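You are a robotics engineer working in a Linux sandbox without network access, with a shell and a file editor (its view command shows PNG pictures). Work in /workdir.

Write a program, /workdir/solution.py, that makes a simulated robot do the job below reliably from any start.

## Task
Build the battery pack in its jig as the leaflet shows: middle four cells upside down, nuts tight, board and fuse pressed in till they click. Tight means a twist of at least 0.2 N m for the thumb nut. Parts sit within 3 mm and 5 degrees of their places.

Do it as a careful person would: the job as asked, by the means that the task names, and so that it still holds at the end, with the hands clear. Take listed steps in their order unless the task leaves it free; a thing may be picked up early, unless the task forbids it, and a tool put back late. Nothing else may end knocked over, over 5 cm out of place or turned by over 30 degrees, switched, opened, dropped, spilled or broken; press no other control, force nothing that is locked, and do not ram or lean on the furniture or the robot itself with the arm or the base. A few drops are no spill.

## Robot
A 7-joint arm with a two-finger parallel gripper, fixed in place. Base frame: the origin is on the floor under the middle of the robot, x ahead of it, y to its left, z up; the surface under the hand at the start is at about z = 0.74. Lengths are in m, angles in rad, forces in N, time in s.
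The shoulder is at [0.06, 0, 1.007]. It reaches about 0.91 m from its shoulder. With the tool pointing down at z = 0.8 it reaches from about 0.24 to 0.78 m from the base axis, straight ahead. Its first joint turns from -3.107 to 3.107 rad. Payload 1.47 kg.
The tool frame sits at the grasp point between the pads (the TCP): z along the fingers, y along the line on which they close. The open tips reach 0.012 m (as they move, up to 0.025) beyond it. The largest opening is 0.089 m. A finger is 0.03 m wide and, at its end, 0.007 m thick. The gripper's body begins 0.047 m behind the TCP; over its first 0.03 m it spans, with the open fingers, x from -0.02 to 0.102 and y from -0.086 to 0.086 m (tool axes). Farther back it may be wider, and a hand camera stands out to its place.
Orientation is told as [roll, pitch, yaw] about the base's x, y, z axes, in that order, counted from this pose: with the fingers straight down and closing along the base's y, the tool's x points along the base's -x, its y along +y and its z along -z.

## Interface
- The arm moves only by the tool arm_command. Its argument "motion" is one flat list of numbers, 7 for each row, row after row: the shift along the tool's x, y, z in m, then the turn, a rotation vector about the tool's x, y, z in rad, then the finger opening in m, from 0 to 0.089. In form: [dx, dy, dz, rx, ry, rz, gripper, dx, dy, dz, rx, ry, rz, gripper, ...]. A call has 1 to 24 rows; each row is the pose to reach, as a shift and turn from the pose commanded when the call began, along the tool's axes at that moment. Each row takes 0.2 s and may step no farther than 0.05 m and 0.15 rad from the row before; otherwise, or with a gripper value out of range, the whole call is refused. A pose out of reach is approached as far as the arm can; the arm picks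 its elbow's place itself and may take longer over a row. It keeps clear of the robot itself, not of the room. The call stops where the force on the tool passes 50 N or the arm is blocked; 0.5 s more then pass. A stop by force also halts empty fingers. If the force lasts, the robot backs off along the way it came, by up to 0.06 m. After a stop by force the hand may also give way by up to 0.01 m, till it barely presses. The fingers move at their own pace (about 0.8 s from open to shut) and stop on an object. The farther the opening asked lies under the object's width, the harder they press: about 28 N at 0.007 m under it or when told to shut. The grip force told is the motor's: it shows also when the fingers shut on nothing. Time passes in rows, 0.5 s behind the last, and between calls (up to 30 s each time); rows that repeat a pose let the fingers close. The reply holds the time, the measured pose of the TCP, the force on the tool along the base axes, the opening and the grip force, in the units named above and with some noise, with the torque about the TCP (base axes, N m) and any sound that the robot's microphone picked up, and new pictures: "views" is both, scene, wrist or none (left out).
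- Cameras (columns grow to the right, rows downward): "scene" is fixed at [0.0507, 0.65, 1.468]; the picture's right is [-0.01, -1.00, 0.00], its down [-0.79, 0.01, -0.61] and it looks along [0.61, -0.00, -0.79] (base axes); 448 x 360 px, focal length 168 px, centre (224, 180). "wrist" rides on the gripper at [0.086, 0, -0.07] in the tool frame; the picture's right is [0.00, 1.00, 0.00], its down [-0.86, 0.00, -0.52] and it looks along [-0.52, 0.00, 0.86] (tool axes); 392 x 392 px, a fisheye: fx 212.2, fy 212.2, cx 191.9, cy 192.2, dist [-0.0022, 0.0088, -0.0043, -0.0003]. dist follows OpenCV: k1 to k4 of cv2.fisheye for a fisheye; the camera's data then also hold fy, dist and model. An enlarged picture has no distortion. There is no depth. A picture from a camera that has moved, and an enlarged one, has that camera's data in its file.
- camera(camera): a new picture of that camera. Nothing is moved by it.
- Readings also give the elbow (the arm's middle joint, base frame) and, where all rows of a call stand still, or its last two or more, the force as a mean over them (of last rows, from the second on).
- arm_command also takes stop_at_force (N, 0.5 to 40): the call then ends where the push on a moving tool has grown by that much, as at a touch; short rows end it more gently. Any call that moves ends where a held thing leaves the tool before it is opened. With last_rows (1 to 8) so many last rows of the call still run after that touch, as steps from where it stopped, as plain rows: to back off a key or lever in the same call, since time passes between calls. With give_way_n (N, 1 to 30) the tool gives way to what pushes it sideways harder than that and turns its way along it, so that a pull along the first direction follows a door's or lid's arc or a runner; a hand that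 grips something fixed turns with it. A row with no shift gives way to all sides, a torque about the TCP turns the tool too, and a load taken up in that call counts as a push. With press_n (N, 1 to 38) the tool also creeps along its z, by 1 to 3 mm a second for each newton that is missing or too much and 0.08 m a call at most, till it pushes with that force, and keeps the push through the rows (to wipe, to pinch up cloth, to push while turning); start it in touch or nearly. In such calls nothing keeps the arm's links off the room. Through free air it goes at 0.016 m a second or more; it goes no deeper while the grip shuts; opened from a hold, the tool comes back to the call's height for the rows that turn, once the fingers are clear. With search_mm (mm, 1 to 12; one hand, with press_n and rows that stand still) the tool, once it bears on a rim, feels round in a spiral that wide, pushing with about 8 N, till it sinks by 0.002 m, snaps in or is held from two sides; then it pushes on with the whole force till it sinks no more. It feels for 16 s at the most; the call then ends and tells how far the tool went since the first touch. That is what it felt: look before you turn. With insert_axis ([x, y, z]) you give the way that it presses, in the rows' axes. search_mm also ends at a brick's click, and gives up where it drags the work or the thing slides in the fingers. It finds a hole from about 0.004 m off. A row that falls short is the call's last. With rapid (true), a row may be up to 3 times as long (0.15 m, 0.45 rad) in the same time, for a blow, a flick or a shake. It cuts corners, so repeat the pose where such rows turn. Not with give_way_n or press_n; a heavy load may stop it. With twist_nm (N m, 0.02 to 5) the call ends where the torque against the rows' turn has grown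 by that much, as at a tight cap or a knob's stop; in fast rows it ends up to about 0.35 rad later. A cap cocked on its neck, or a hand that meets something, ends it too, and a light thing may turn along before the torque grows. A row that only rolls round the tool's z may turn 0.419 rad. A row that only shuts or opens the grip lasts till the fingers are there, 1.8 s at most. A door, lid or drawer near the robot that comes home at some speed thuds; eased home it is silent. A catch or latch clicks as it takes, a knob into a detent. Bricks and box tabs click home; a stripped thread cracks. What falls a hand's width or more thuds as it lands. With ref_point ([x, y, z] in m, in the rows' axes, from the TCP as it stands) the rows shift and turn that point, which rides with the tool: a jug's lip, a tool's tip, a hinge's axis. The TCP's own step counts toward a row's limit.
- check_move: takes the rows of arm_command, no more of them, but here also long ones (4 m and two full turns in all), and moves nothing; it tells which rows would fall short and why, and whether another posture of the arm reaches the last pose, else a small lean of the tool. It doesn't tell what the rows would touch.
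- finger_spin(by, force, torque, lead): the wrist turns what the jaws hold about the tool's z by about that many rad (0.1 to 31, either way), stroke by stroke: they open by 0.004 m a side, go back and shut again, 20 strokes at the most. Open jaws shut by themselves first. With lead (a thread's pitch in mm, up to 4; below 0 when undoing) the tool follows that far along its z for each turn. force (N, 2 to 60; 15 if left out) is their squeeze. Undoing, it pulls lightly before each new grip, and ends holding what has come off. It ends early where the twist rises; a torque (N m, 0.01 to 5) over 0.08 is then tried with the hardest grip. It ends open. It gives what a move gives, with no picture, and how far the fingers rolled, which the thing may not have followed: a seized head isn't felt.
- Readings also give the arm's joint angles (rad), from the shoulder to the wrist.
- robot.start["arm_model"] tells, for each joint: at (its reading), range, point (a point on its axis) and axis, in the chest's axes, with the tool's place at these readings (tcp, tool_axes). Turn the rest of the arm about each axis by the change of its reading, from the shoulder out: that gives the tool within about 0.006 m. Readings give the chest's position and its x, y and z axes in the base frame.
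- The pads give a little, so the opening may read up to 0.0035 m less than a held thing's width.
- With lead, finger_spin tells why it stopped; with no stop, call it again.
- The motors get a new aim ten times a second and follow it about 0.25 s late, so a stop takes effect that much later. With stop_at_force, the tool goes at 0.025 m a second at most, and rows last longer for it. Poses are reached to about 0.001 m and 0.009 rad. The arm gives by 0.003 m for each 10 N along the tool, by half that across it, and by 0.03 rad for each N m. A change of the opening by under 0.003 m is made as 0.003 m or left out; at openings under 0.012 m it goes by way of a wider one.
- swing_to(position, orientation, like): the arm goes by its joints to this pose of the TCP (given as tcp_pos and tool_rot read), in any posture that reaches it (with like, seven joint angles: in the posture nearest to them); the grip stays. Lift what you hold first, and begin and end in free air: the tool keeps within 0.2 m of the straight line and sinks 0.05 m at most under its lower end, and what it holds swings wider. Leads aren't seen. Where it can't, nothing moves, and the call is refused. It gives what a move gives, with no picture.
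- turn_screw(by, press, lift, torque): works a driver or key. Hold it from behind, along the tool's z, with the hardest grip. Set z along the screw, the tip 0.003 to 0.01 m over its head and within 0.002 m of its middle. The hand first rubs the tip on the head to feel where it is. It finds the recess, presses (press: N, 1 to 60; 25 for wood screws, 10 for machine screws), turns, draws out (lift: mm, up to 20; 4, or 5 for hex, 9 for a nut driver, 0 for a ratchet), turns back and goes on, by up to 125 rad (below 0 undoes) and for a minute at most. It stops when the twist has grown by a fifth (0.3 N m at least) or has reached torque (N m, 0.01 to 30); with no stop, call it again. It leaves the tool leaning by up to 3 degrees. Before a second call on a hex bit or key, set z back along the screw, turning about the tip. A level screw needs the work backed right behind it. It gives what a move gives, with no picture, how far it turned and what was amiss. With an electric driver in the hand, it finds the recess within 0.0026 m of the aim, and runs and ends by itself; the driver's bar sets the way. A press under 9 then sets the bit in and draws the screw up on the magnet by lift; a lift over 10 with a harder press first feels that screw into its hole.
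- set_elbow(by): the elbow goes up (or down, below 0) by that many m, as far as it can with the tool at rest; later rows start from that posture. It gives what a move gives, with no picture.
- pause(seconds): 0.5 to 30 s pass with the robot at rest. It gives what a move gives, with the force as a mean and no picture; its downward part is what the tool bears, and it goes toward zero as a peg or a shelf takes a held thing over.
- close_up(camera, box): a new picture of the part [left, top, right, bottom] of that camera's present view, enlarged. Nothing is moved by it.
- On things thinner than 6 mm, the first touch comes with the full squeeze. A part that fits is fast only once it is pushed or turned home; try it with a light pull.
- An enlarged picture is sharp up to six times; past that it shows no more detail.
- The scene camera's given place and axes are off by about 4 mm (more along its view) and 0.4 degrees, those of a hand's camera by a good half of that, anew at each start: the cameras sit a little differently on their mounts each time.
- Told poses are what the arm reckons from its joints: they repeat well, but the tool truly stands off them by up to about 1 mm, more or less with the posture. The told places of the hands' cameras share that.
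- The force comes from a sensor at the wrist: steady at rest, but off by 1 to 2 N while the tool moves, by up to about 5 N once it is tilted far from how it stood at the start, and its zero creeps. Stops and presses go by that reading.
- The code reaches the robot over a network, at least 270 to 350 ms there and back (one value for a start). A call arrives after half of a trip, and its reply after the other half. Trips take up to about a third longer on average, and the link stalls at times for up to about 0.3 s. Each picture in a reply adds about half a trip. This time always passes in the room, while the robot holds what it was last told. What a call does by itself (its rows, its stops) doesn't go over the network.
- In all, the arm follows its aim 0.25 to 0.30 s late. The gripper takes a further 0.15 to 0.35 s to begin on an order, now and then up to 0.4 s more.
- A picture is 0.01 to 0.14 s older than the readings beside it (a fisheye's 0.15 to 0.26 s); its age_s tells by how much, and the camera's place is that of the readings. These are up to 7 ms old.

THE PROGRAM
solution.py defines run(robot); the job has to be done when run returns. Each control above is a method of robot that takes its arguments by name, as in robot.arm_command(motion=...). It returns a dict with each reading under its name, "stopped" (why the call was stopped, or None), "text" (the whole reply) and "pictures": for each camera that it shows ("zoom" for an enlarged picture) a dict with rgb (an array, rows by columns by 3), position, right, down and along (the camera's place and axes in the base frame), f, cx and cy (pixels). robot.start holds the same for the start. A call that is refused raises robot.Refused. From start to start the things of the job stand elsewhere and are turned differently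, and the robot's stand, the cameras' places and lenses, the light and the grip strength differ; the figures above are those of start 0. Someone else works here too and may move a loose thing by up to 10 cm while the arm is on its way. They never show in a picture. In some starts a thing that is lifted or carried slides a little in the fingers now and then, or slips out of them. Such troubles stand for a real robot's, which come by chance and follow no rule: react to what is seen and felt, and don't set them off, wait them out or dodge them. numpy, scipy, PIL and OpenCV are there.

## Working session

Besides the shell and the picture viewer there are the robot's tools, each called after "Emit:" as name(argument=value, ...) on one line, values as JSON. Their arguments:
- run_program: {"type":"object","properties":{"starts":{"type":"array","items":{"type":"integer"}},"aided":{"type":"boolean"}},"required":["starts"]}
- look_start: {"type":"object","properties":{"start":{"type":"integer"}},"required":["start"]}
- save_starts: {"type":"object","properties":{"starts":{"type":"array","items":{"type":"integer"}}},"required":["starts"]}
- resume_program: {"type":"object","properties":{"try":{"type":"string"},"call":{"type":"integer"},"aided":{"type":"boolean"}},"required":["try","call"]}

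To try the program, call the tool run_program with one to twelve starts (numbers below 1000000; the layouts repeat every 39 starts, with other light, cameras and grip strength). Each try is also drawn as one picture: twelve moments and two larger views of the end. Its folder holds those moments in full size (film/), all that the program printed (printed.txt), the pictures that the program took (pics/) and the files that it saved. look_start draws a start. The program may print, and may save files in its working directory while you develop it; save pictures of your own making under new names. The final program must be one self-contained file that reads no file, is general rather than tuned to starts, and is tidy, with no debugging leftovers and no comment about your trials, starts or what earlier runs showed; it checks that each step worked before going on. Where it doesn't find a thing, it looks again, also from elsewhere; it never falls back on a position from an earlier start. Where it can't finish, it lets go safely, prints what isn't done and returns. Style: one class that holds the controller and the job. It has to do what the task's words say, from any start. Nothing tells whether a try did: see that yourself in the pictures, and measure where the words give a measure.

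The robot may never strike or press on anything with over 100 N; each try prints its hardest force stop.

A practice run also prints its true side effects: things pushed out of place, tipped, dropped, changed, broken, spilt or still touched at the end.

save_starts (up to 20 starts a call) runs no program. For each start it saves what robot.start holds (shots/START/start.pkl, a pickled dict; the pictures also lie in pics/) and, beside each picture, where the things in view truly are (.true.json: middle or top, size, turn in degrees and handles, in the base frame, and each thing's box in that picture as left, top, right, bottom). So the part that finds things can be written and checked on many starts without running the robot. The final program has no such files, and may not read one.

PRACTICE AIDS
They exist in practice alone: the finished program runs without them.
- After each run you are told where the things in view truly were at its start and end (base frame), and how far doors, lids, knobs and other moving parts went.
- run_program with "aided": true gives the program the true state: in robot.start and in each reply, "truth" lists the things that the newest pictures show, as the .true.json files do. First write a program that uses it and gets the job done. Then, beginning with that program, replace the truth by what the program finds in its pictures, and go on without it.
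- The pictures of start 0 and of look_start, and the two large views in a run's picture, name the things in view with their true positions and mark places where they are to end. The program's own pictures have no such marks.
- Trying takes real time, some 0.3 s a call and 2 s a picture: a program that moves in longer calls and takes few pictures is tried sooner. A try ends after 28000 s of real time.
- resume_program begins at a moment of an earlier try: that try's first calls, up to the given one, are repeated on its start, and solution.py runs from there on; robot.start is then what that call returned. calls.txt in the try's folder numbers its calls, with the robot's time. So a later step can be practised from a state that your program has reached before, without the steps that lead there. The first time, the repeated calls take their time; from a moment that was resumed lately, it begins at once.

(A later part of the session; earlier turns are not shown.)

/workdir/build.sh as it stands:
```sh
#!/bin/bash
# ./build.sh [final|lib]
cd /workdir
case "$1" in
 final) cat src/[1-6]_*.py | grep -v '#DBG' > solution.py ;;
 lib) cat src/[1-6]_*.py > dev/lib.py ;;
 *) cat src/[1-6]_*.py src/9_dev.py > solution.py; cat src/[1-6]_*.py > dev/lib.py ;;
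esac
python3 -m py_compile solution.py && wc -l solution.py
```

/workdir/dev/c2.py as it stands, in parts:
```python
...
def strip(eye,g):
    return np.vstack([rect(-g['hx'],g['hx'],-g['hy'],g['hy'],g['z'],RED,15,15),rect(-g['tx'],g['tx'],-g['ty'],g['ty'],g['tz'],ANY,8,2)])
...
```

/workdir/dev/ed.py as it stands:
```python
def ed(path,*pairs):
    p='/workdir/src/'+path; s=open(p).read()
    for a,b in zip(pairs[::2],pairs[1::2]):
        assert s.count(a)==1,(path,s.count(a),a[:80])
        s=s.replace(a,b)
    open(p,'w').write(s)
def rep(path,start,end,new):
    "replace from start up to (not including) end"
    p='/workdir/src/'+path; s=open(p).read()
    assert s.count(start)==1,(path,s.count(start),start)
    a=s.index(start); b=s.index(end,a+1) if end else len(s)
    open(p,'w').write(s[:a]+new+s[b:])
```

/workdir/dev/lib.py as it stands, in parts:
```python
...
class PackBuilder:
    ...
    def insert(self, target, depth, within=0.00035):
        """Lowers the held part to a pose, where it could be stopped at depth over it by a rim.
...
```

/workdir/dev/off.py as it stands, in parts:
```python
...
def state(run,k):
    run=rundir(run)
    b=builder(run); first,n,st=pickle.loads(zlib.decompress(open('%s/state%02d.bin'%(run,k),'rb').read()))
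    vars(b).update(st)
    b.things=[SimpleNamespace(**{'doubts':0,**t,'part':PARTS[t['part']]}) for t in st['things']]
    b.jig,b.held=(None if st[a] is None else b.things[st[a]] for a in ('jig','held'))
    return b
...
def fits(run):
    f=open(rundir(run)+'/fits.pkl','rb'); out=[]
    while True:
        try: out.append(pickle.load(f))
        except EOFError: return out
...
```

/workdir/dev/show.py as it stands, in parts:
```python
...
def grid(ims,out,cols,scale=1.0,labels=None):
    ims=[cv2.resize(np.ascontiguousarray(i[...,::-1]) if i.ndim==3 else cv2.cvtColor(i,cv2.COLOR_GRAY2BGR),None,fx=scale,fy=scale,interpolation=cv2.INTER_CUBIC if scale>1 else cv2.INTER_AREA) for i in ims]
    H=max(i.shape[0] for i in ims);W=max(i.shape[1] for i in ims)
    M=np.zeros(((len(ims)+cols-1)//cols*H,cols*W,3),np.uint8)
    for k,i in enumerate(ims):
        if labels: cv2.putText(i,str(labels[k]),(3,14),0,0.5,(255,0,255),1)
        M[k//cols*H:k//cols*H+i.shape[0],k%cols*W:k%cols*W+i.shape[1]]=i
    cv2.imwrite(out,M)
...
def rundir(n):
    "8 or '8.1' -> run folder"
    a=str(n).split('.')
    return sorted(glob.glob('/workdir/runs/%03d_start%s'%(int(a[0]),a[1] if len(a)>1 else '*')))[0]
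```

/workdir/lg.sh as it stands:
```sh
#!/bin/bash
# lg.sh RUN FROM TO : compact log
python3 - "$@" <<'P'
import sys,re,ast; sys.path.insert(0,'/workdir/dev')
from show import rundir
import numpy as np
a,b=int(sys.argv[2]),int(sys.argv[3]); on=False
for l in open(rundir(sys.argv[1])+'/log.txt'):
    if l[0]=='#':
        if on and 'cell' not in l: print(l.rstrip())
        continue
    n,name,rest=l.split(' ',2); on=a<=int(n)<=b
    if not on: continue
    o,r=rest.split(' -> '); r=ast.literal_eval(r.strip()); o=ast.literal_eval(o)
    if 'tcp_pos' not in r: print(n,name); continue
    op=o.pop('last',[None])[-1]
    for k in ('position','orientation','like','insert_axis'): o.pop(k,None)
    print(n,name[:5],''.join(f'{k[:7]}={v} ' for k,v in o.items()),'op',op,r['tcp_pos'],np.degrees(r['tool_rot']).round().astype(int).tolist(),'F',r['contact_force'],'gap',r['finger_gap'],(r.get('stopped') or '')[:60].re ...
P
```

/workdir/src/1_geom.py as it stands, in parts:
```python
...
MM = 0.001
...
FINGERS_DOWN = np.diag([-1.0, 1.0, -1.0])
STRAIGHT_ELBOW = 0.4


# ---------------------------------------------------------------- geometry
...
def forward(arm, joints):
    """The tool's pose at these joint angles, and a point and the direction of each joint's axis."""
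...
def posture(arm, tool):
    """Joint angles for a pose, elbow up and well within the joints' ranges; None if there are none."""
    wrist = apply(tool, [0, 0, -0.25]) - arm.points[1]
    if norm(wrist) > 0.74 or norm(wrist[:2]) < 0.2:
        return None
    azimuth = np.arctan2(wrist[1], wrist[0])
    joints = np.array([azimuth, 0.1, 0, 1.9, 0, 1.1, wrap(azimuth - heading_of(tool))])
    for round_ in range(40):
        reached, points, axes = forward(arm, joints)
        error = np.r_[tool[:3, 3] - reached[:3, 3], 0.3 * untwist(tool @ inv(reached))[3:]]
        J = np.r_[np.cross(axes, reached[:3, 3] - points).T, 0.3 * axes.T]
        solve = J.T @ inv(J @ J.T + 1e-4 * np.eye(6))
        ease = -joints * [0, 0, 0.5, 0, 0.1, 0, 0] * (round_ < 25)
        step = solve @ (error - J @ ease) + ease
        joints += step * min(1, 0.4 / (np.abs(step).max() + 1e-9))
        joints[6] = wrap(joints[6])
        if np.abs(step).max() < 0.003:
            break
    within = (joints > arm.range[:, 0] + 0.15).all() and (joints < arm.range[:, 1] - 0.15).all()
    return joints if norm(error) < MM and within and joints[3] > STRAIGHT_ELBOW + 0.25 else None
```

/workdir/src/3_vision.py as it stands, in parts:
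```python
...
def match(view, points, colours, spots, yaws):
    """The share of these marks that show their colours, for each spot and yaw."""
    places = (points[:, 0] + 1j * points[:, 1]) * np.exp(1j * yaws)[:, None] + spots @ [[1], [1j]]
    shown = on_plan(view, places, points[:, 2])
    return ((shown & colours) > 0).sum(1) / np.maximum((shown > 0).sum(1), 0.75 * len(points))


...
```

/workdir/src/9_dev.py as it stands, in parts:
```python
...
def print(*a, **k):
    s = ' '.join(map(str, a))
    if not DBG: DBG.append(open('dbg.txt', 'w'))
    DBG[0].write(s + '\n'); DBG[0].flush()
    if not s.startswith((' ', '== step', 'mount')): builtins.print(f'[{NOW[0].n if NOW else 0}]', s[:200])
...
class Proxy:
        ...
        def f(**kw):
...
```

View /workdir/pics/a.png

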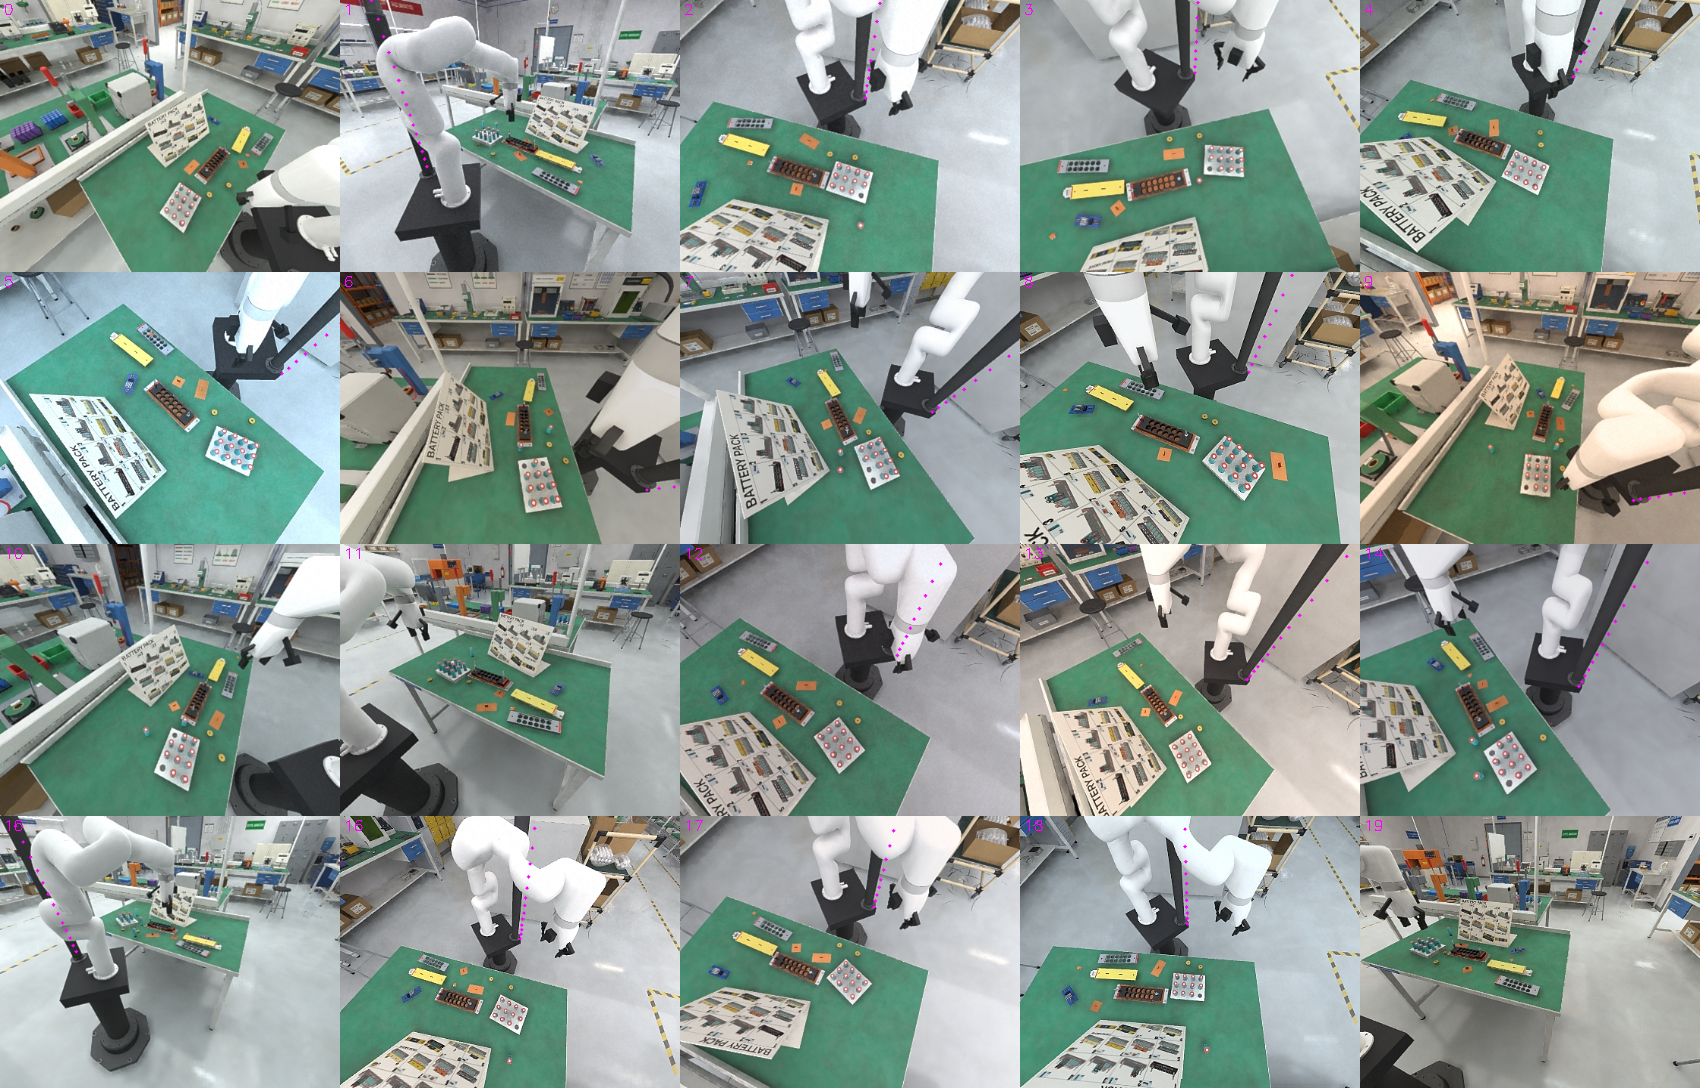

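```bash
cd /workdir && grep -n "step 21" -A24 runs/018_start2/dbg.txt | cut -c1-200;  ./lg.sh 18.2 715 760 | cut -c1-170; for s in 3 7 9 10 12; do echo "--- $s"; grep "step 21" -A24 runs/018_start$s/dbg.txt | grep -E "insert|push|heard|stopped" | cut -c1-200; done
```

```text
93:== step 21 fuse call 699 t 1533.2 cpu 66
94-   insert fuse drop 0.0 probe 0 0 short 0.0043
95-   push 12 [0.3994 0.38   0.8714] [-0.5 -1.   9.6] False
96-   push 23 [0.3998 0.3794 0.8667] [ 0.3 -3.  20.1] False
97-   push 34 [0.3998 0.3795 0.8663] [-1.8 -3.  32.1] False
98-   push 45 [0.3997 0.3796 0.8662] [-0.2 -1.8 42.3] False
99-  [758] sits fuse share 0.08 change [-0.  0.  0.] [0. 0. 0.] at [0.3812 0.3973 0.85  ] | vs short copper [-15.8  16.3  16. ] tilt 0
100-fuse: the fuse didn't stay in the pack
101-  REFUSED 784 swing_to it found no way there; nothing moved
102-  REFUSED 785 swing_to it found no way there; nothing moved
103-  REFUSED 786 swing_to it found no way there; nothing moved
104-  REFUSED 787 swing_to it found no way there; nothing moved
105-  REFUSED 788 swing_to it found no way there; nothing moved
106-  REFUSED 789 swing_to it found no way there; nothing moved
107-  REFUSED 790 swing_to it found no way there; nothing moved
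108-  REFUSED 791 swing_to it found no way there; nothing moved
109-fuse: no fuse is to be seen
110-   tumbled 826 [[1.0, 0.0, 0.0, 0.525], [0.0, 1.0, 0.0, 0.297], [0.0, 0.0, 1.0, 0.749]] inf
111-   tumbled 836 [[1.0, 0.0, 0.0, 0.525], [0.0, 1.0, 0.0, 0.297], [0.0, 0.0, 1.0, 0.749]] inf
112-fuse: no fuse is to be seen
113-fuse: no fuse is to be seen
114-fuse: no fuse is to be seen
115-== end call 945 t 1941.0 cpu 140
116-   cells 0
715 arm_c rows=1  op 0.011 [0.3992, 0.3797, 0.8718] [-1, -33, 135] F [0.2, -0.4, 7.1] gap 0.0191  
716 arm_c rows=1  op 0.011 [0.3994, 0.3798, 0.8716] [-1, -34, 135] F [-0.4, -2.3, 11.4] gap 0.0191  
717 arm_c rows=1  op 0.011 [0.3994, 0.3798, 0.8715] [-1, -34, 135] F [-0.7, -3.1, 13.1] gap 0.0191  
718 arm_c rows=1  op 0.011 [0.3992, 0.3797, 0.8716] [-1, -33, 135] F [1.4, 2.0, 5.6] gap 0.0191  
719 arm_c rows=1  op 0.011 [0.399, 0.3797, 0.8717] [-1, -33, 135] F [2.0, 2.4, 3.3] gap 0.0191  
720 arm_c rows=1  op 0.011 [0.3991, 0.3797, 0.8718] [0, -33, 135] F [0.9, 1.9, 2.6] gap 0.0191  
721 arm_c rows=1  op 0.011 [0.399, 0.3796, 0.8721] [0, -33, 135] F [0.7, 2.0, 1.6] gap 0.0191  
722 arm_c rows=1  op 0.011 [0.3989, 0.3795, 0.8723] [0, -33, 135] F [1.2, 2.7, 1.6] gap 0.0191  
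723 arm_c rows=1  op 0.011 [0.399, 0.3796, 0.8726] [0, -33, 135] F [0.5, 1.0, 0.8] gap 0.0191  
724 arm_c rows=1  op 0.011 [0.3993, 0.3798, 0.8721] [0, -33, 135] F [-0.5, 0.0, 4.2] gap 0.0191  
725 arm_c rows=1  op 0.011 [0.3994, 0.38, 0.8717] [0, -33, 135] F [-0.2, -1.5, 6.8] gap 0.0191  
726 arm_c rows=1  op 0.011 [0.3994, 0.3799, 0.8715] [0, -33, 135] F [-0.1, -0.4, 8.0] gap 0.0191  
727 arm_c rows=1  op 0.011 [0.3994, 0.38, 0.8714] [-1, -33, 135] F [-0.5, -1.0, 9.6] gap 0.0191  
728 arm_c rows=1  op 0.011 [0.3995, 0.38, 0.8714] [-1, -34, 135] F [-0.8, -2.7, 13.0] gap 0.0191  
729 arm_c rows=1  op 0.011 [0.3994, 0.3799, 0.8704] [-1, -34, 135] F [-1.2, -4.4, 16.3] gap 0.0191  
730 arm_c rows=1  op 0.011 [0.3998, 0.3798, 0.8692] [-1, -34, 135] F [0.0, -3.1, 15.9] gap 0.0191  
731 arm_c rows=1  op 0.011 [0.4001, 0.3795, 0.8676] [-1, -34, 135] F [-0.1, -2.9, 15.3] gap 0.0188  
732 arm_c rows=1  op 0.011 [0.3999, 0.3795, 0.8668] [-1, -34, 135] F [0.5, -3.8, 17.5] gap 0.0185  
733 arm_c rows=1  op 0.011 [0.3998, 0.3794, 0.8668] [-1, -34, 135] F [1.1, -2.0, 17.0] gap 0.0185  
734 arm_c rows=1  op 0.011 [0.3998, 0.3794, 0.8667] [-1, -34, 135] F [0.3, -3.0, 20.1] gap 0.0185  
735 arm_c rows=1  op 0.011 [0.3998, 0.3795, 0.8665] [-1, -34, 135] F [-1.1, -4.0, 23.9] gap 0.0185  
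736 arm_c rows=1  op 0.011 [0.3998, 0.3794, 0.8664] [-1, -34, 135] F [-0.9, -3.3, 27.0] gap 0.0185  
737 arm_c rows=1  op 0.011 [0.3998, 0.3794, 0.8663] [-2, -34, 136] F [-0.2, -3.0, 30.0] gap 0.0185  
738 arm_c rows=1  op 0.011 [0.3997, 0.3795, 0.8663] [-2, -34, 136] F [-0.2, -2.9, 30.1] gap 0.0185  
739 arm_c rows=1  op 0.011 [0.3998, 0.3795, 0.8663] [-2, -34, 136] F [-1.8, -3.0, 32.1] gap 0.0185  
740 arm_c rows=1  op 0.011 [0.3998, 0.3795, 0.8663] [-2, -34, 136] F [-1.2, -3.2, 36.6] gap 0.0185  
741 arm_c rows=1  op 0.011 [0.3998, 0.3796, 0.8662] [-2, -34, 136] F [-1.7, -3.7, 38.5] gap 0.0185  
742 arm_c rows=1  op 0.011 [0.3998, 0.3796, 0.8662] [-2, -34, 136] F [-1.1, -3.4, 41.2] gap 0.0185  
743 arm_c rows=1  op 0.011 [0.3997, 0.3795, 0.8662] [-2, -34, 136] F [0.3, -1.6, 40.8] gap 0.0185  
744 arm_c rows=1  op 0.011 [0.3997, 0.3796, 0.8662] [-2, -34, 136] F [-0.2, -1.8, 42.3] gap 0.0185  
745 arm_c rows=1  op 0.011 [0.3995, 0.3795, 0.8663] [-2, -34, 136] F [2.8, 5.7, 27.6] gap 0.0185  
746 arm_c rows=1  op 0.011 [0.3995, 0.3792, 0.8665] [-2, -34, 135] F [3.8, 9.2, 15.6] gap 0.0185  
747 arm_c rows=1  op 0.011 [0.3994, 0.3789, 0.8666] [-1, -33, 135] F [3.1, 8.8, 11.2] gap 0.0185  
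748 arm_c rows=1  op 0.011 [0.3989, 0.3782, 0.8667] [-1, -33, 135] F [1.4, 5.7, 8.2] gap 0.0185  
749 arm_c rows=1  op 0.011 [0.3981, 0.3777, 0.8674] [-1, -33, 135] F [1.5, 4.9, 5.4] gap 0.0185  
750 arm_c rows=1  op 0.011 [0.3982, 0.3777, 0.8674] [0, -33, 135] F [0.2, 3.5, 3.8] gap 0.0185  
751 arm_c rows=1  op 0.011 [0.3981, 0.3776, 0.8676] [0, -33, 135] F [0.5, 3.6, 2.6] gap 0.0185  
752 arm_c rows=1  op 0.011 [0.3981, 0.3768, 0.8678] [0, -33, 134] F [1.2, 2.6, 2.1] gap 0.0185  
753 arm_c rows=1  op 0.011 [0.3983, 0.377, 0.8678] [0, -33, 134] F [0.4, 1.3, 1.7] gap 0.0185  
754 arm_c rows=1  op 0.011 [0.3981, 0.3764, 0.868] [0, -33, 134] F [1.2, 2.3, 0.5] gap 0.0185  
755 arm_c rows=1  op 0.025 [0.3979, 0.3763, 0.8678] [0, -33, 134] F [0.1, 0.7, -1.1] gap 0.0251  
756 arm_c rows=2  op 0.025 [0.3981, 0.3764, 0.8875] [0, -33, 134] F [0.3, 0.2, -0.8] gap 0.0251  
757 arm_c rows=2  op 0.05 [0.3979, 0.376, 0.9271] [0, -33, 134] F [0.0, 0.8, -0.9] gap 0.0505  
758 close_up
759 arm_c rows=1  op 0.089 [0.3981, 0.3763, 0.9274] [0, -33, 134] F [0.8, 0.4, -0.9] gap 0.0888  
760 camera
--- 3
   insert fuse drop 0.0 probe 0 0 short 0.0032
   push 12 [0.5041 0.3449 0.8718] [-0.1 -1.1 11.3] False
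  [599] arm_command [0.5038, 0.3451, 0.8686] F [-0.1, -2.4, 11.5] gap 0.0192 {'heard': 'snap'}
   push 23 [0.5039 0.3452 0.8684] [-0.6 -3.  21.5] True
   push 34 [0.504  0.3455 0.8669] [ 0.2 -2.4 32.6] True
--- 7
   insert fuse drop 0.0 probe 0 0 short 0.0037
   push 12 [0.3989 0.3795 0.8714] [-1.5 -0.5  9.7] False
  [577] arm_command [0.3987, 0.3797, 0.8668] F [-1.5, -0.6, 15.7] gap 0.0192 {'heard': 'snap'}
   push 23 [0.3988 0.3797 0.8667] [-2.5 -2.4 20.9] True
   push 34 [0.3988 0.3799 0.8663] [-2.2 -2.  31.9] True
--- 9
   insert fuse drop 0.0 probe 0 0 short 0.0044
   push 12 [0.4682 0.3091 0.8715] [-1.  -1.4  9.6] False
   push 23 [0.4689 0.3082 0.8663] [-1.5 -2.8 19.9] False
   push 34 [0.4688 0.3083 0.8661] [-1.2 -3.1 31.2] False
   push 45 [0.4688 0.3083 0.8659] [-2.1 -2.9 42.8] False
   push 12 [0.452  0.328  0.8872] [-1.  -0.2  9. ] False
   push 23 [0.4535 0.33   0.8853] [-2.  -1.4 21.5] False
   push 34 [0.4536 0.3301 0.8851] [-3.6 -2.9 31.7] False
  [595] arm_command [0.4532, 0.3296, 0.8828] F [-1.9, -1.2, 1.5] gap 0.0 {'stopped': 'stopped in row 1: the force on the tool passed its limit at 50 N (the readi', 'heard': 'snap'}
   push 45 [0.4535 0.3297 0.8816] [-4.6 -3.2 42.8] True
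--- 10
   insert fuse drop 0.0 probe 0 0 short 0.0034
   push 12 [0.5396 0.381  0.8704] [-1.7 -2.4  8.6] False
  [620] arm_command [0.5394, 0.3809, 0.8678] F [-1.0, -3.7, 8.4] gap 0.0192 {'heard': 'snap'}
   push 23 [0.5395 0.381  0.8676] [-1.5 -4.  19.1] True
   push 34 [0.5394 0.3814 0.8666] [-1.8 -4.3 30.7] True
--- 12
   insert fuse drop 0.0 probe 0 0 short 0.0047
   insert fuse drop 0.0 probe 1.4 0 short 0.0045
   insert fuse drop 0.0 probe -1.4 0 short 0.004
   insert fuse drop 0.0 probe 0 1.4 short 0.004
   push 12 [0.5044 0.345  0.8705] [-1.1 -0.8 10. ] False
   push 23 [0.5043 0.3445 0.8666] [-2.2 -3.6 21. ] False
   push 34 [0.5041 0.3446 0.8662] [-1.2 -2.7 32.1] False
   push 45 [0.504  0.3446 0.8661] [-1.5 -3.3 42.5] False
   push 12 [0.4859 0.3644 0.885 ] [-1.5 -1.2 10.7] False
  [708] arm_command [0.4859, 0.3642, 0.8834] F [-2.1, -1.1, 12.6] gap 0.0 {'heard': 'snap'}
   push 23 [0.4855 0.364  0.8829] [-2.1 -2.2 22.1] True
   push 34 [0.4856 0.3642 0.8827] [-2.6 -2.  34. ] True
```

```bash
cd /workdir && grep -E "^# .* (leaflet|jig)" runs/018_start10/log.txt; ./lg.sh 18.10 1 32 | cut -c1-110 | head -60; grep -B2 -A3 "50 N\|passed\|blocked" runs/018_start9/dbg.txt | cut -c1-300
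```

```text
# new jig 1.00 [0.5   0.417 0.748] -45
# new leaflet 1.00 [0.67  0.514 0.74 ] -51
1 swing  op None [0.38, 0.3022, 1.0498] [0, 26, -137] F [0.3, -0.3, -0.1] gap 0.0888  
2 camera
# new tray 0.90 [0.281 0.602 0.74 ] 143
# new thumb nut 1.00 [0.23  0.432 0.74 ] -0
# gone tumbled fuse 1.00 [0.679 0.535 0.749] -0
# new tumbled fuse 1.00 [0.617 0.687 0.749] -0
# new tumbled fuse 1.00 [0.682 0.6   0.749] 2
# new tumbled fuse 1.00 [0.785 0.48  0.749] 1
# new tumbled fuse 1.00 [0.63  0.644 0.749] 23
# new tumbled fuse 1.00 [0.737 0.486 0.749] 60
3 swing  op None [0.464, 0.1752, 1.0495] [0, 26, -156] F [-0.1, -0.6, 0.2] gap 0.0888  
4 camera
# new thumb nut 0.80 [0.758 0.5   0.74 ] -0
# new tumbled fuse 1.00 [0.773 0.495 0.749] 2
# new tumbled fuse 1.00 [ 0.799 -0.055  0.749] -0
# new tumbled fuse 1.00 [ 0.807 -0.055  0.749] -0
# new tumbled fuse 1.00 [0.837 0.398 0.749] 15
5 swing  op None [0.2576, 0.3945, 1.0498] [0, 26, -117] F [0.2, -0.4, 0.1] gap 0.0888  
6 camera
# new tumbled fuse 1.00 [0.634 0.676 0.749] -0
7 swing  op None [0.3813, 0.3022, 1.0495] [-1, 26, -137] F [-0.3, -0.5, 0.1] gap 0.0888  
8 camera
# new tumbled fuse 1.00 [0.723 0.524 0.749] -4
9 swing  op None [0.5002, -0.0107, 1.0506] [0, 26, 179] F [0.0, -0.1, -0.2] gap 0.0888  
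10 camera
# new fuse 1.00 [ 0.799 -0.07   0.742] 71
# gone tumbled fuse 1.00 [ 0.799 -0.055  0.749] -0
# gone tumbled fuse 1.00 [ 0.807 -0.055  0.749] -0
11 swing  op None [0.0723, 0.4397, 1.05] [0, 26, -92] F [0.0, -0.3, -0.1] gap 0.0888  
12 camera
13 swing  op None [0.4144, -0.2614, 1.0504] [0, 26, 144] F [0.2, -0.3, 0.4] gap 0.0888  
14 camera
15 swing  op None [0.3665, 0.2885, 1.0706] [0, 26, -137] F [0.3, 0.1, 0.0] gap 0.0888  
16 swing  op None [0.1002, 0.4183, 1.0906] [0, 26, -96] F [-0.3, -0.1, -0.2] gap 0.0888  
17 swing  op None [-0.0444, 0.4072, 1.1115] [0, 26, -76] F [-0.2, 0.1, -0.1] gap 0.0888  
18 camera
19 swing  op None [0.4896, 0.3822, 0.9211] [0, 0, 69] F [0.0, -0.2, -0.3] gap 0.0888  
20 close_up
21 swing  op None [0.5344, 0.3908, 0.9212] [0, 0, 132] F [-0.3, -0.1, -0.1] gap 0.0888  
22 close_up
23 swing  op None [0.4814, 0.4004, 0.9246] [0, 30, -137] F [-0.4, 0.0, 0.1] gap 0.0888  
24 close_up
25 swing  op None [0.4737, 0.4548, 0.921] [0, 0, -45] F [0.0, -0.3, 0.1] gap 0.0888  
26 close_up
27 swing  op None [0.4633, 0.4101, 0.9216] [0, 0, 18] F [-0.3, 0.0, 0.2] gap 0.0888  
28 close_up
29 swing  op None [0.5795, 0.0304, 1.0198] [0, 20, -177] F [-0.2, -0.5, 0.2] gap 0.0888  
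30 camera
# new clamp lid 1.00 [0.697 0.19  0.758] -46
# new circuit board 1.00 [0.699 0.344 0.74 ] -125
# new long copper strip 0.89 [0.381 0.363 0.74 ] 129
# new fuse 1.00 [ 0.8   -0.071  0.742] 81
# new tumbled fuse 1.00 [0.822 0.412 0.749] 105
31 swing  op None [0.538, 0.2047, 1.02] [0, 20, -157] F [-0.1, -0.7, 0.1] gap 0.0888  
32 camera
# new short copper strip 1.00 [0.505 0.554 0.74 ] 13
# new thumb nut 1.00 [0.328 0.434 0.74 ] -0
# new thumb nut 0.93 [0.234 0.432 0.74 ] -0
# gone tumbled fuse 1.00 [0.822 0.412 0.749] 105
# new tumbled fuse 1.00 [0.662 0.614 0.749] 1
   push 23 [0.4535 0.33   0.8853] [-2.  -1.4 21.5] False
   push 34 [0.4536 0.3301 0.8851] [-3.6 -2.9 31.7] False
  [595] arm_command [0.4532, 0.3296, 0.8828] F [-1.9, -1.2, 1.5] gap 0.0 {'stopped': 'stopped in row 1: the force on the tool passed its limit at 50 N (the readi', 'heard': 'snap'}
   push 45 [0.4535 0.3297 0.8816] [-4.6 -3.2 42.8] True
  [620] sits fuse share 0.96 change [ 0.8  0.4 -4.7] [-3.5 -1.1 -0.5] at [0.4508 0.3279 0.849 ] | vs short copper [-16.2  15.9  15. ] tilt 0
== end call 620 t 1466.7 cpu 55
```

```bash
cd /workdir && cat > dev/fz.py <<'E'
import sys,re,ast; sys.path.insert(0,'/workdir/dev')
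from show import rundir
import numpy as np
for run in sys.argv[1:]:
    d=rundir(run); m=re.search(r'step 21 fuse call (\d+)',open(d+'/dbg.txt').read()); n0=int(m.group(1)) if m else 0; out=[]
    on=False
    for l in open(d+'/log.txt'):
        if l[0]=='#': continue
        n,name,rest=l.split(' ',2)
        if int(n)<n0 or name!='arm_command': continue
        o,r=rest.split(' -> '); r=ast.literal_eval(r.strip()); o=ast.literal_eval(o)
        if o.get('stop_at_force') in (4,5): on=True; out.append(f'\n  [{n}] xy {r["tcp_pos"][:2]} grip {r["gripper_force"]}:')
        elif o['rows']>1: on=False
        if on: out.append(f'{r["tcp_pos"][2]*1000-860:.1f}/{r["contact_force"][2]:.0f}'+('*' if r.get('heard') else '')+(f'g{r["finger_gap"]*1000:.1f}' if 0.01<r['finger_gap']<0.0189 else ''))
    print(run,' '.join(out))
E
python3 dev/fz.py 18.2 18.3 18.7 18.9 18.10 18.12; for s in 2 3 7 9 10 12; do grep "fuse" runs/018_start$s/fits.txt | cut -c1-150; done
```

```text
18.2 
  [713] xy [0.399, 0.3798] grip 20.0: 12.4/1 12.1/4 11.8/7 11.6/11 11.5/13 11.6/6 11.7/3 11.8/3 12.1/2 12.3/2 12.6/1 12.1/4 11.7/7 11.5/8 11.4/10 11.4/13 10.4/16 9.2/16 7.6/15g18.8 6.8/18g18.5 6.8/17g18.5 6.7/20g18.5 6.5/24g18.5 6.4/27g18.5 6.3/30g18.5 6.3/30g18.5 6.3/32g18.5 6.3/37g18.5 6.2/38g18.5 6.2/41g18.5 6.2/41g18.5 6.2/42g18.5 6.3/28g18.5 6.5/16g18.5 6.6/11g18.5 6.7/8g18.5 7.4/5g18.5 7.4/4g18.5 7.6/3g18.5 7.8/2g18.5 7.8/2g18.5 8.0/0g18.5 7.8/-1
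18.3 
  [589] xy [0.5036, 0.3446] grip 28.1: 14.2/2 14.1/5 12.6/8 11.9/10 11.9/6 11.9/3 11.9/8 11.8/10 11.8/10 11.8/11 8.6/12* 8.6/16 8.5/19 8.5/20 8.4/22 7.2/25 7.0/29 7.0/30 6.9/32 6.9/33 7.0/20 7.1/12 7.1/8 7.2/5 7.2/4 7.3/3 7.2/1
18.7 
  [562] xy [0.3988, 0.3791] grip 27.7: 13.7/2 13.3/5 12.8/8 12.4/12 12.4/12 11.3/13 11.4/6 11.4/4 11.5/2 11.4/7 11.4/10 11.2/14 10.5/17 10.0/19 10.0/19 6.8/16* 6.8/17 6.7/21 6.4/26 6.4/27 6.3/31 6.3/32 6.5/17 6.5/10 6.6/6 6.6/5 6.7/3 6.7/3 6.8/1 6.7/0
18.9 
  [533] xy [0.4687, 0.3096] grip 21.3: 12.8/1 12.2/4 11.8/8 11.7/12 11.7/12 11.7/13 11.7/8 11.8/4 12.1/3 12.3/2 12.6/2 12.7/0 12.1/4 11.8/7 11.5/8 11.5/10 10.6/12 10.4/17 9.4/17 8.6/17 6.5/16 6.4/18g18.8 6.3/20g18.8 6.2/25g18.8 6.1/28g18.8 6.1/30g18.8 6.1/31g18.8 6.0/37g18.8 6.0/38g18.8 6.0/41g18.8 5.9/43g18.8 6.0/28g18.8 6.2/15g18.8 6.6/10g18.8 6.6/6g18.8 6.7/3g18.8 6.9/2g18.8 6.9/2g18.8 6.9/1g18.8 6.8/-1 
  [579] xy [0.4508, 0.3272] grip 20.1: 27.4/0 27.3/4 27.4/6 27.2/9 26.7/11 26.4/15 25.7/18 25.3/19 25.3/20 25.3/22 25.2/26 25.1/29 25.1/30 25.1/32 25.0/36 24.9/40 22.8/2* 22.5/7 22.4/10 22.4/14 22.3/19 22.2/23 22.1/27 22.0/31 21.7/35 21.6/38 21.6/40 21.6/41 21.6/42 21.6/43 21.7/29 22.0/18 22.1/11 22.1/8 22.3/5 22.4/3 22.5/2 22.6/2
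18.10 
  [609] xy [0.5392, 0.3808] grip 28.5: 12.7/-1 12.7/3 11.6/6 11.2/8 10.5/9 10.5/5 10.5/2 10.6/1 10.5/6 10.4/7 10.4/9 7.8/8* 7.8/13 7.7/15 7.7/17 7.6/18 7.6/19 6.7/22 6.7/26 6.7/28 6.6/29 6.6/29 6.6/31 6.7/18 6.7/11 6.7/8 6.8/6 6.8/4 6.9/1 6.9/1 6.9/1 6.9/1 6.8/2
18.12 
  [620] xy [0.5035, 0.3452] grip 21.9: 13.1/0 13.0/5 12.9/10 12.8/11 12.8/12 12.8/13 12.8/13 12.7/15 12.8/8 12.8/5 12.4/3 12.2/2 12.3/1 
  [634] xy [0.5047, 0.344] grip 21.3: 12.9/1 12.7/5 12.6/9 12.6/11 12.5/14 12.6/7 12.6/4 12.7/3 12.7/2 
  [644] xy [0.5024, 0.3461] grip 21.6: 12.4/0 12.3/5 12.2/9 12.1/11 12.1/12 12.0/14 12.1/7 12.1/5 12.2/2 12.2/2 
  [655] xy [0.5043, 0.3454] grip 22.1: 12.4/1 11.7/3 11.2/8 10.9/11 10.9/12 10.8/12 10.4/13 10.5/8 10.6/4 10.8/3 10.8/3 10.9/2 11.6/2 10.8/6 10.6/7 10.5/9 10.5/10 10.2/15 9.8/16 8.8/18 8.4/18 6.8/18 6.7/19 6.6/21 6.3/25 6.3/28 6.3/30 6.2/32 6.2/32 6.2/37 6.2/38 6.1/41 6.1/42 6.2/29 6.3/16 6.6/11 6.5/8 6.5/6 6.5/2 6.5/3 6.6/1 6.9/1 
  [703] xy [0.4855, 0.3636] grip 22.3: 25.6/2 25.5/6 25.4/8 25.3/10 25.0/11 23.4/13* 23.1/17 22.9/20 22.9/21 22.9/22 22.8/26 22.8/31 22.7/31 22.7/31 22.7/32 22.7/34 22.9/21 23.0/13 23.1/9 23.1/8 23.3/6 23.3/4 23.3/4 23.2/3
  [703] measure fuse share 0.93 change [ 0.9 -2.6  0. ] [ 0.   0.  -2.5] at [0.544  0.2678 0.7421]
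  [711] hold fuse share 0.72 change [-0.3 -0.2 -0.3] [ 0.  -0.1  0. ] at [0.3818 0.3975 0.8645]
  [758] sits fuse share 0.08 change [-0.  0.  0.] [0. 0. 0.] at [0.3812 0.3973 0.85  ] | vs short copper [-15.8  16.3  16. ] tilt 0
  [544] measure fuse share 0.87 change [-2.4 -0.4  0. ] [-0.   0.   1.3] at [0.8575 0.1287 0.7421]
  [555] measure fuse share 1.00 change [-0.9 -0.5  0. ] [-0.   0.   2.3] at [0.8399 0.1304 0.7421]
  [560] measure fuse share 1.00 change [-0.5 -0.3  0. ] [-0.   0.  -0.3] at [0.8394 0.1301 0.7421]
  [569] hold fuse share 0.88 change [ 0.2 -0.2  0.4] [0.  0.1 0. ] at [0.38   0.2823 0.8016]
  [578] measure fuse share 1.00 change [-0.1  0.3  0. ] [ 0.  -0.  -0.1] at [0.3799 0.2828 0.7421]
  [587] hold fuse share 0.70 change [-0.  -0.  -0.1] [-0. -0.  0.] at [0.4856 0.3607 0.8645]
  [619] sits fuse share 1.00 change [-0.1  0.8  0.1] [0. 0. 0.] at [0.4867 0.3616 0.8499] | vs short copper [-15.3  16.6  15.9] tilt 0
  [620] sits fuse share 0.96 change [ 0.2 -0.1 -0.1] [-0.  0.  0.] at [0.4869 0.3614 0.8499] | vs short copper [-15.1  16.4  15.9] tilt 0
  [519] measure fuse share 1.00 change [-1.9  1.   0. ] [0.  0.  0.9] at [0.602  0.0867 0.7421]
  [530] measure fuse share 1.00 change [-3.2 -1.6  0. ] [-0.  -0.  -8.6] at [0.619  0.0706 0.7421]
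  [533] measure fuse share 1.00 change [-0.  -0.3  0. ] [-0. -0.  0.] at [0.619  0.0703 0.7421]
  [542] hold fuse share 0.81 change [-1.7 -0.3  2.1] [ 0.3 -1.8  0.1] at [0.284  0.3173 0.8003]
  [551] measure fuse share 1.00 change [-1.4  1.1  0. ] [0.  0.  0.1] at [0.2807 0.3198 0.7421]
  [560] hold fuse share 0.84 change [ 0.2 -0.4 -0.6] [1.5 0.2 0.1] at [0.3818 0.395  0.865 ]
  [595] sits fuse share 1.00 change [0.1 0.5 0.1] [-0.  0. -0.] at [0.3814 0.3962 0.8495] | vs short copper [-14.6  16.2  15.5] tilt 0
  [596] sits fuse share 1.00 change [-0.  0. -0.] [0. 0. 0.] at [0.3814 0.3962 0.8495] | vs short copper [-14.6  16.2  15.5] tilt 0
  [521] measure fuse share 1.00 change [-1.   0.8  0. ] [ 0.   0.  -0.3] at [ 0.6202 -0.0499  0.7421]
  [530] hold fuse share 0.87 change [0.2 0.2 0.2] [-0.  0. -0.] at [0.4497 0.3275 0.8635]
  [575] sits fuse share 0.88 change [-0.2  0.6  4.7] [3.5 1.1 0.5] at [0.4502 0.327  0.8537] | vs short copper [-16.8  15.   19.7] tilt 0
  [620] sits fuse share 0.96 change [ 0.8  0.4 -4.7] [-3.5 -1.1 -0.5] at [0.4508 0.3279 0.849 ] | vs short copper [-16.2  15.9  15. ] tilt 0
  [564] measure fuse share 1.00 change [-1.8  0.4  0. ] [-0.  -0.  -3.2] at [ 0.8002 -0.0617  0.7421]
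  [575] measure fuse share 1.00 change [-0.3  0.1  0. ] [ 0.   0.  -0.3] at [ 0.7778 -0.0651  0.7421]
  [580] measure fuse share 1.00 change [0.1 0.6 0. ] [0.  0.  0.1] at [ 0.7779 -0.0645  0.7421]
  [589] hold fuse share 0.78 change [-0.3 -0.4 -1.5] [0.1 2.4 0. ] at [0.4213 0.3174 0.803 ]
  [598] measure fuse share 1.00 change [ 0.7 -1.3  0. ] [-0.  -0.  -0.4] at [0.422  0.3166 0.7421]
  [607] hold fuse share 0.91 change [ 0.1 -0.4 -1.9] [ 0.6 -0.1  0.1] at [0.5244 0.3948 0.8657]
  [645] sits fuse share 0.79 change [-0.2  0.4  0.1] [0. 0. 0.] at [0.523  0.3967 0.8499] | vs short copper [-15.   15.7  15.9] tilt 0
  [646] sits fuse share 0.88 change [-0.1  0.  -0. ] [ 0.  0. -0.] at [0.5229 0.3967 0.8499] | vs short copper [-15.1  15.7  15.9] tilt 0
  [585] measure fuse share 1.00 change [-0.6  3.1  0. ] [-0.  -0.  18.6] at [0.6796 0.2372 0.7421]
  [590] measure fuse share 1.00 change [-0.1  0.6  0. ] [-0.  -0.   0.9] at [0.6795 0.2377 0.7421]
  [599] hold fuse share 0.67 change [-0.2  0.2 -0.2] [-0. -0. -0.] at [0.383  0.2797 0.8026]
  [608] measure fuse share 1.00 change [0.  0.3 0. ] [-0.   0.  -0.8] at [0.3825 0.2804 0.7421]
  [616] hold fuse share 0.86 change [ 0.4  0.5 -2.1] [-1.1  3.5 -0.2] at [0.4866 0.3615 0.8653]
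  [618] hold fuse share 0.93 change [-0.2  0.1  0. ] [-0. -0. -0.] at [0.4867 0.363  0.8643]
  [699] sits fuse share 0.83 change [-1.2  1.4  0.4] [ 0.  -0.   0.1] at [0.4853 0.3634 0.8506] | vs short copper [-16.7  17.4  16.6] tilt 0
  [730] sits fuse share 1.00 change [ 2.1 -0.9 -0.4] [-0.   0.  -0.3] at [0.4875 0.3625 0.8502] | vs short copper [-14.5  16.5  16.2] tilt 0
```

```bash
cd /workdir && python3 - <<'E'
import sys,glob,cv2,re
sys.path.insert(0,'dev')
from show import grid
fs=[]
for s in (2,9,12):
    d=f'runs/018_start{s}'
    for l in open(d+'/fits.txt'):
        m=re.match(r'\s+\[(\d+)\] (hold|sits) fuse',l)
        if m: fs+=glob.glob(f'{d}/d{int(m.group(1)):04d}_{m.group(2)}_*.jpg')
print(fs)
grid([cv2.resize(cv2.imread(f),(784,784))[...,::-1] for f in fs],'pics/a.png',4,0.55,[f[10:-4] for f in fs])
E
```

```text
['runs/018_start2/d0711_hold_0.jpg', 'runs/018_start2/d0758_sits_0.jpg', 'runs/018_start9/d0530_hold_0.jpg', 'runs/018_start9/d0575_sits_0.jpg', 'runs/018_start9/d0620_sits_0.jpg', 'runs/018_start12/d0599_hold_0.jpg', 'runs/018_start12/d0616_hold_0.jpg', 'runs/018_start12/d0618_hold_0.jpg', 'runs/018_start12/d0699_sits_0.jpg', 'runs/018_start12/d0730_sits_0.jpg']
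```

View /workdir/pics/a.png

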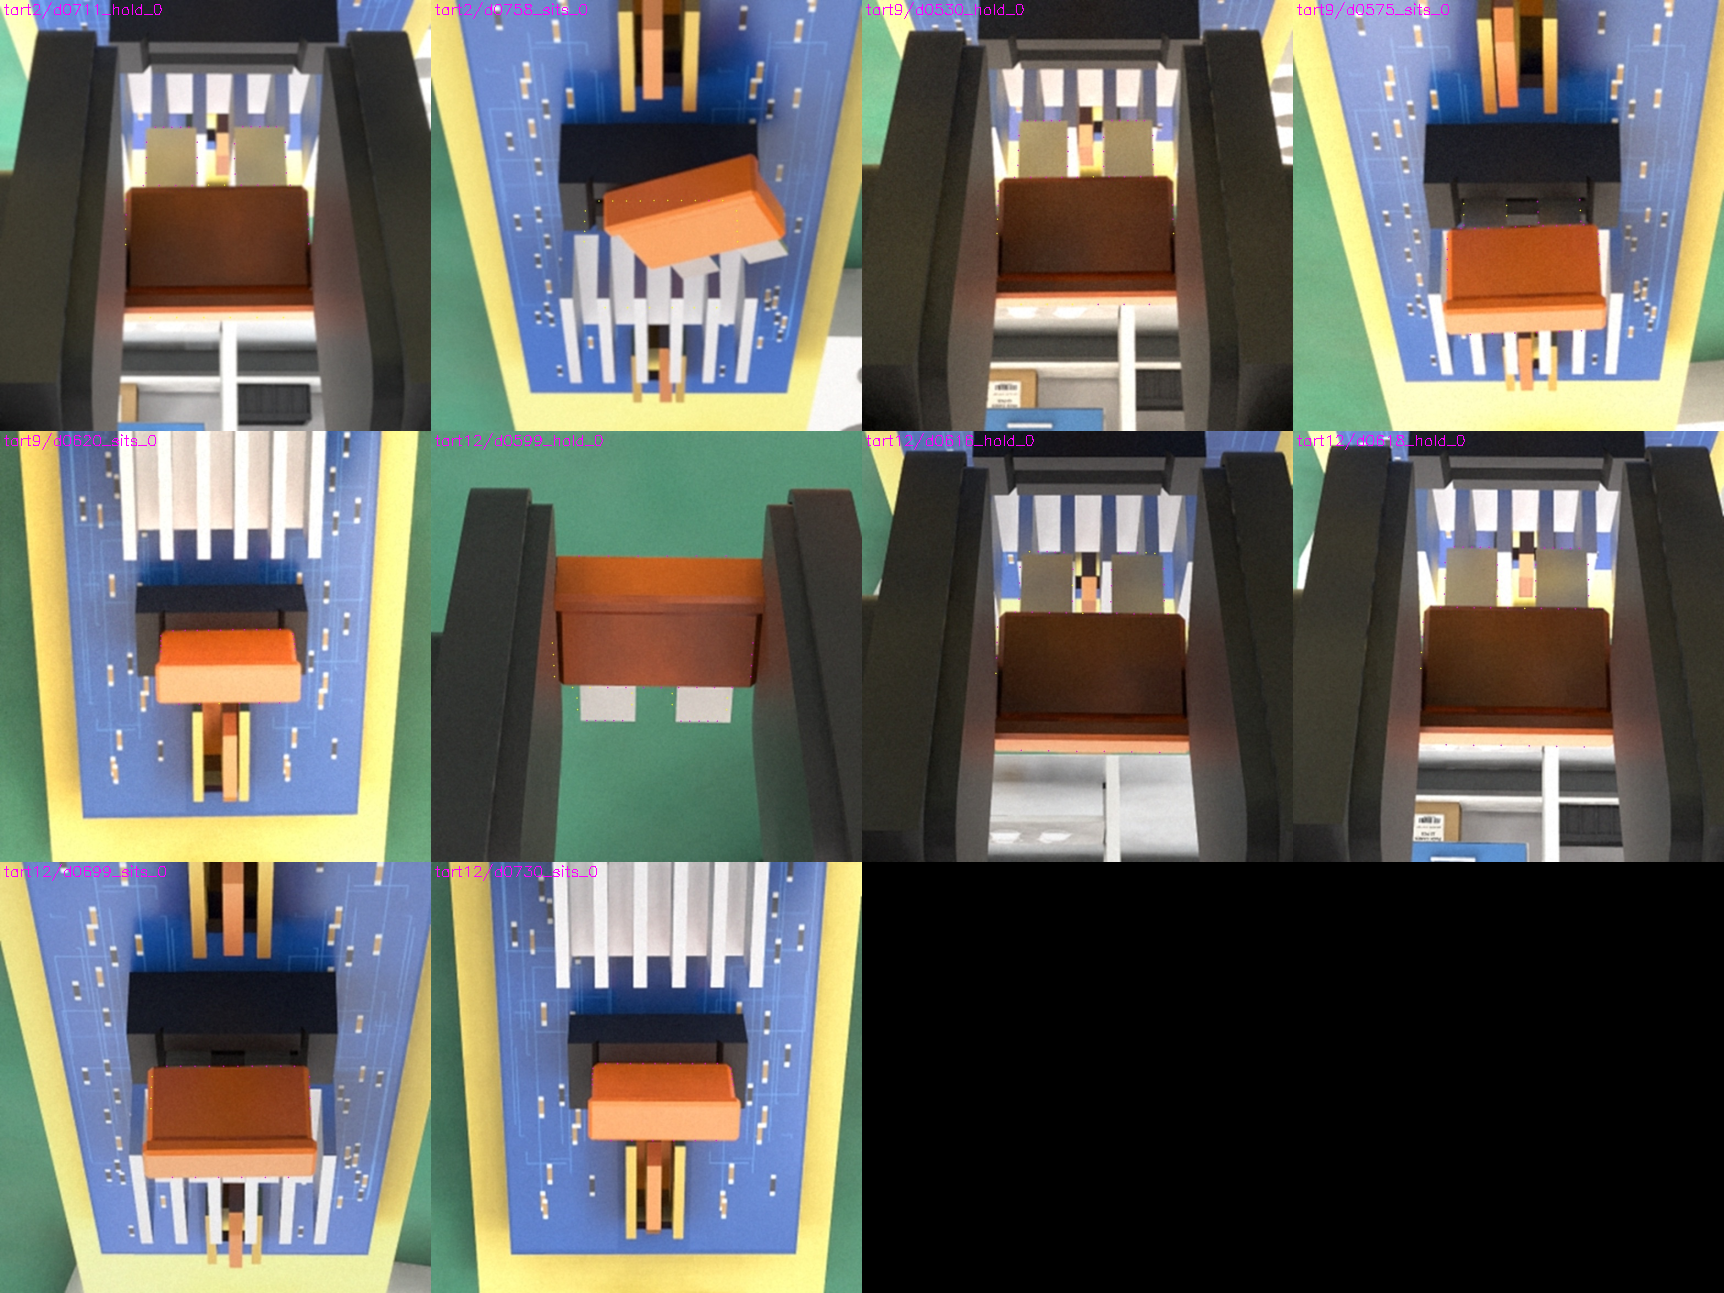

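```bash
cd /workdir/dev && cat > e.py <<'E'
from ed import *
ed('1_geom.py','''STRAIGHT_ELBOW = 0.4
''','''STRAIGHT_ELBOW = 0.4
MAST = np.array([-0.11, 0.19])
''',
'''    """Joint angles for a pose, elbow up and well within the joints' ranges; None if there are none."""
''','''    """Joint angles for a pose: elbow up, well within their ranges and clear of the robot's mast; else None."""
''',
'''    return joints if norm(error) < MM and within and joints[3] > STRAIGHT_ELBOW + 0.25 else None
''','''    links = np.vstack([np.linspace(points[3], points[5], 8), np.linspace(points[6], tool[:3, 3], 5)])
    clear = norm(links[:, :2] - MAST, axis=1).min() > 0.125
    return joints if norm(error) < MM and within and clear and joints[3] > STRAIGHT_ELBOW + 0.25 else None
''')
E
python3 e.py; cd ..; ./build.sh lib; cd dev; cat > t17.py <<'E'
from off import *
import ast
b=state('18.1',5)
def d(j):
    tool,points,_=forward(b.arm,np.array(j))
    links = np.vstack([np.linspace(points[3], points[5], 8), np.linspace(points[6], tool[:3, 3], 5)])
    return norm(links[:, :2] - MAST, axis=1).min()
print('refused',[round(d(j),3) for j in ([2.131,0.318,-0.059,2.073,-1.193,1.172,2.308],[2.074,0.86,-0.112,1.208,-0.838,1.621,2.183],[2.103,0.9,-0.116,1.138,-0.819,1.661,2.175],[2.0,-0.13,0,2.1,0,0.7,0])])
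J=[ast.literal_eval(re.search(r"'joint angles': (\[.*?\])",l).group(1)) for f in glob.glob('../runs/01[68]_*/log.txt') for l in open(f) if ' swing_to ' in l]
J.sort(key=d)
for j in J[:22]: print(round(d(j),3),j)
E
python3 t17.py
```

```text
1886 solution.py
refused [np.float64(0.056), np.float64(0.063), np.float64(0.057), np.float64(0.077)]
0.046 [2.058, -0.23, 0.059, 1.906, 0.01, 1.421, -0.021]
0.054 [1.988, -0.274, 0.091, 2.014, 0.024, 1.311, -0.037]
0.067 [1.969, -0.316, 0.056, 2.138, 0.021, 1.145, -0.038]
0.083 [1.915, -0.456, 0.051, 2.438, 0.028, 1.155, -0.021]
0.088 [1.948, 0.274, 0.005, 1.789, -0.803, 1.538, 1.752]
0.089 [1.866, -0.117, 0.08, 2.07, 0.017, 0.84, -0.009]
0.098 [1.852, -0.106, 0.054, 2.119, 0.014, 0.777, -0.009]
0.101 [1.916, 0.398, -0.019, 1.478, -0.578, 1.653, 1.703]
0.101 [1.906, 0.394, -0.002, 1.491, -0.593, 1.648, 1.71]
0.101 [1.899, 0.393, 0.01, 1.482, -0.593, 1.658, 1.707]
0.102 [1.894, 0.393, 0.016, 1.491, -0.602, 1.653, 1.712]
0.102 [1.915, 0.616, -0.066, 1.573, -0.632, 1.784, 2.51]
0.102 [1.899, 0.508, -0.026, 1.758, -0.623, 1.742, 2.578]
0.103 [1.899, 0.742, -0.056, 1.309, -0.538, 1.758, 2.457]
0.105 [1.895, 0.613, -0.04, 1.574, -0.639, 1.785, 2.52]
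0.112 [1.857, 0.415, -0.007, 1.881, -0.648, 1.698, 2.587]
0.116 [1.778, -0.548, 0.037, 2.297, 0.019, 0.934, -0.003]
0.116 [1.665, -0.091, 0.15, 2.164, 0.021, 0.714, -0.014]
0.122 [1.81, 0.461, -0.021, 1.44, -0.394, 1.623, 1.587]
0.122 [1.801, 0.464, -0.002, 1.442, -0.41, 1.627, 1.59]
0.123 [1.791, 0.459, 0.009, 1.436, -0.408, 1.632, 1.59]
0.124 [1.787, 0.463, 0.016, 1.438, -0.415, 1.632, 1.588]
```

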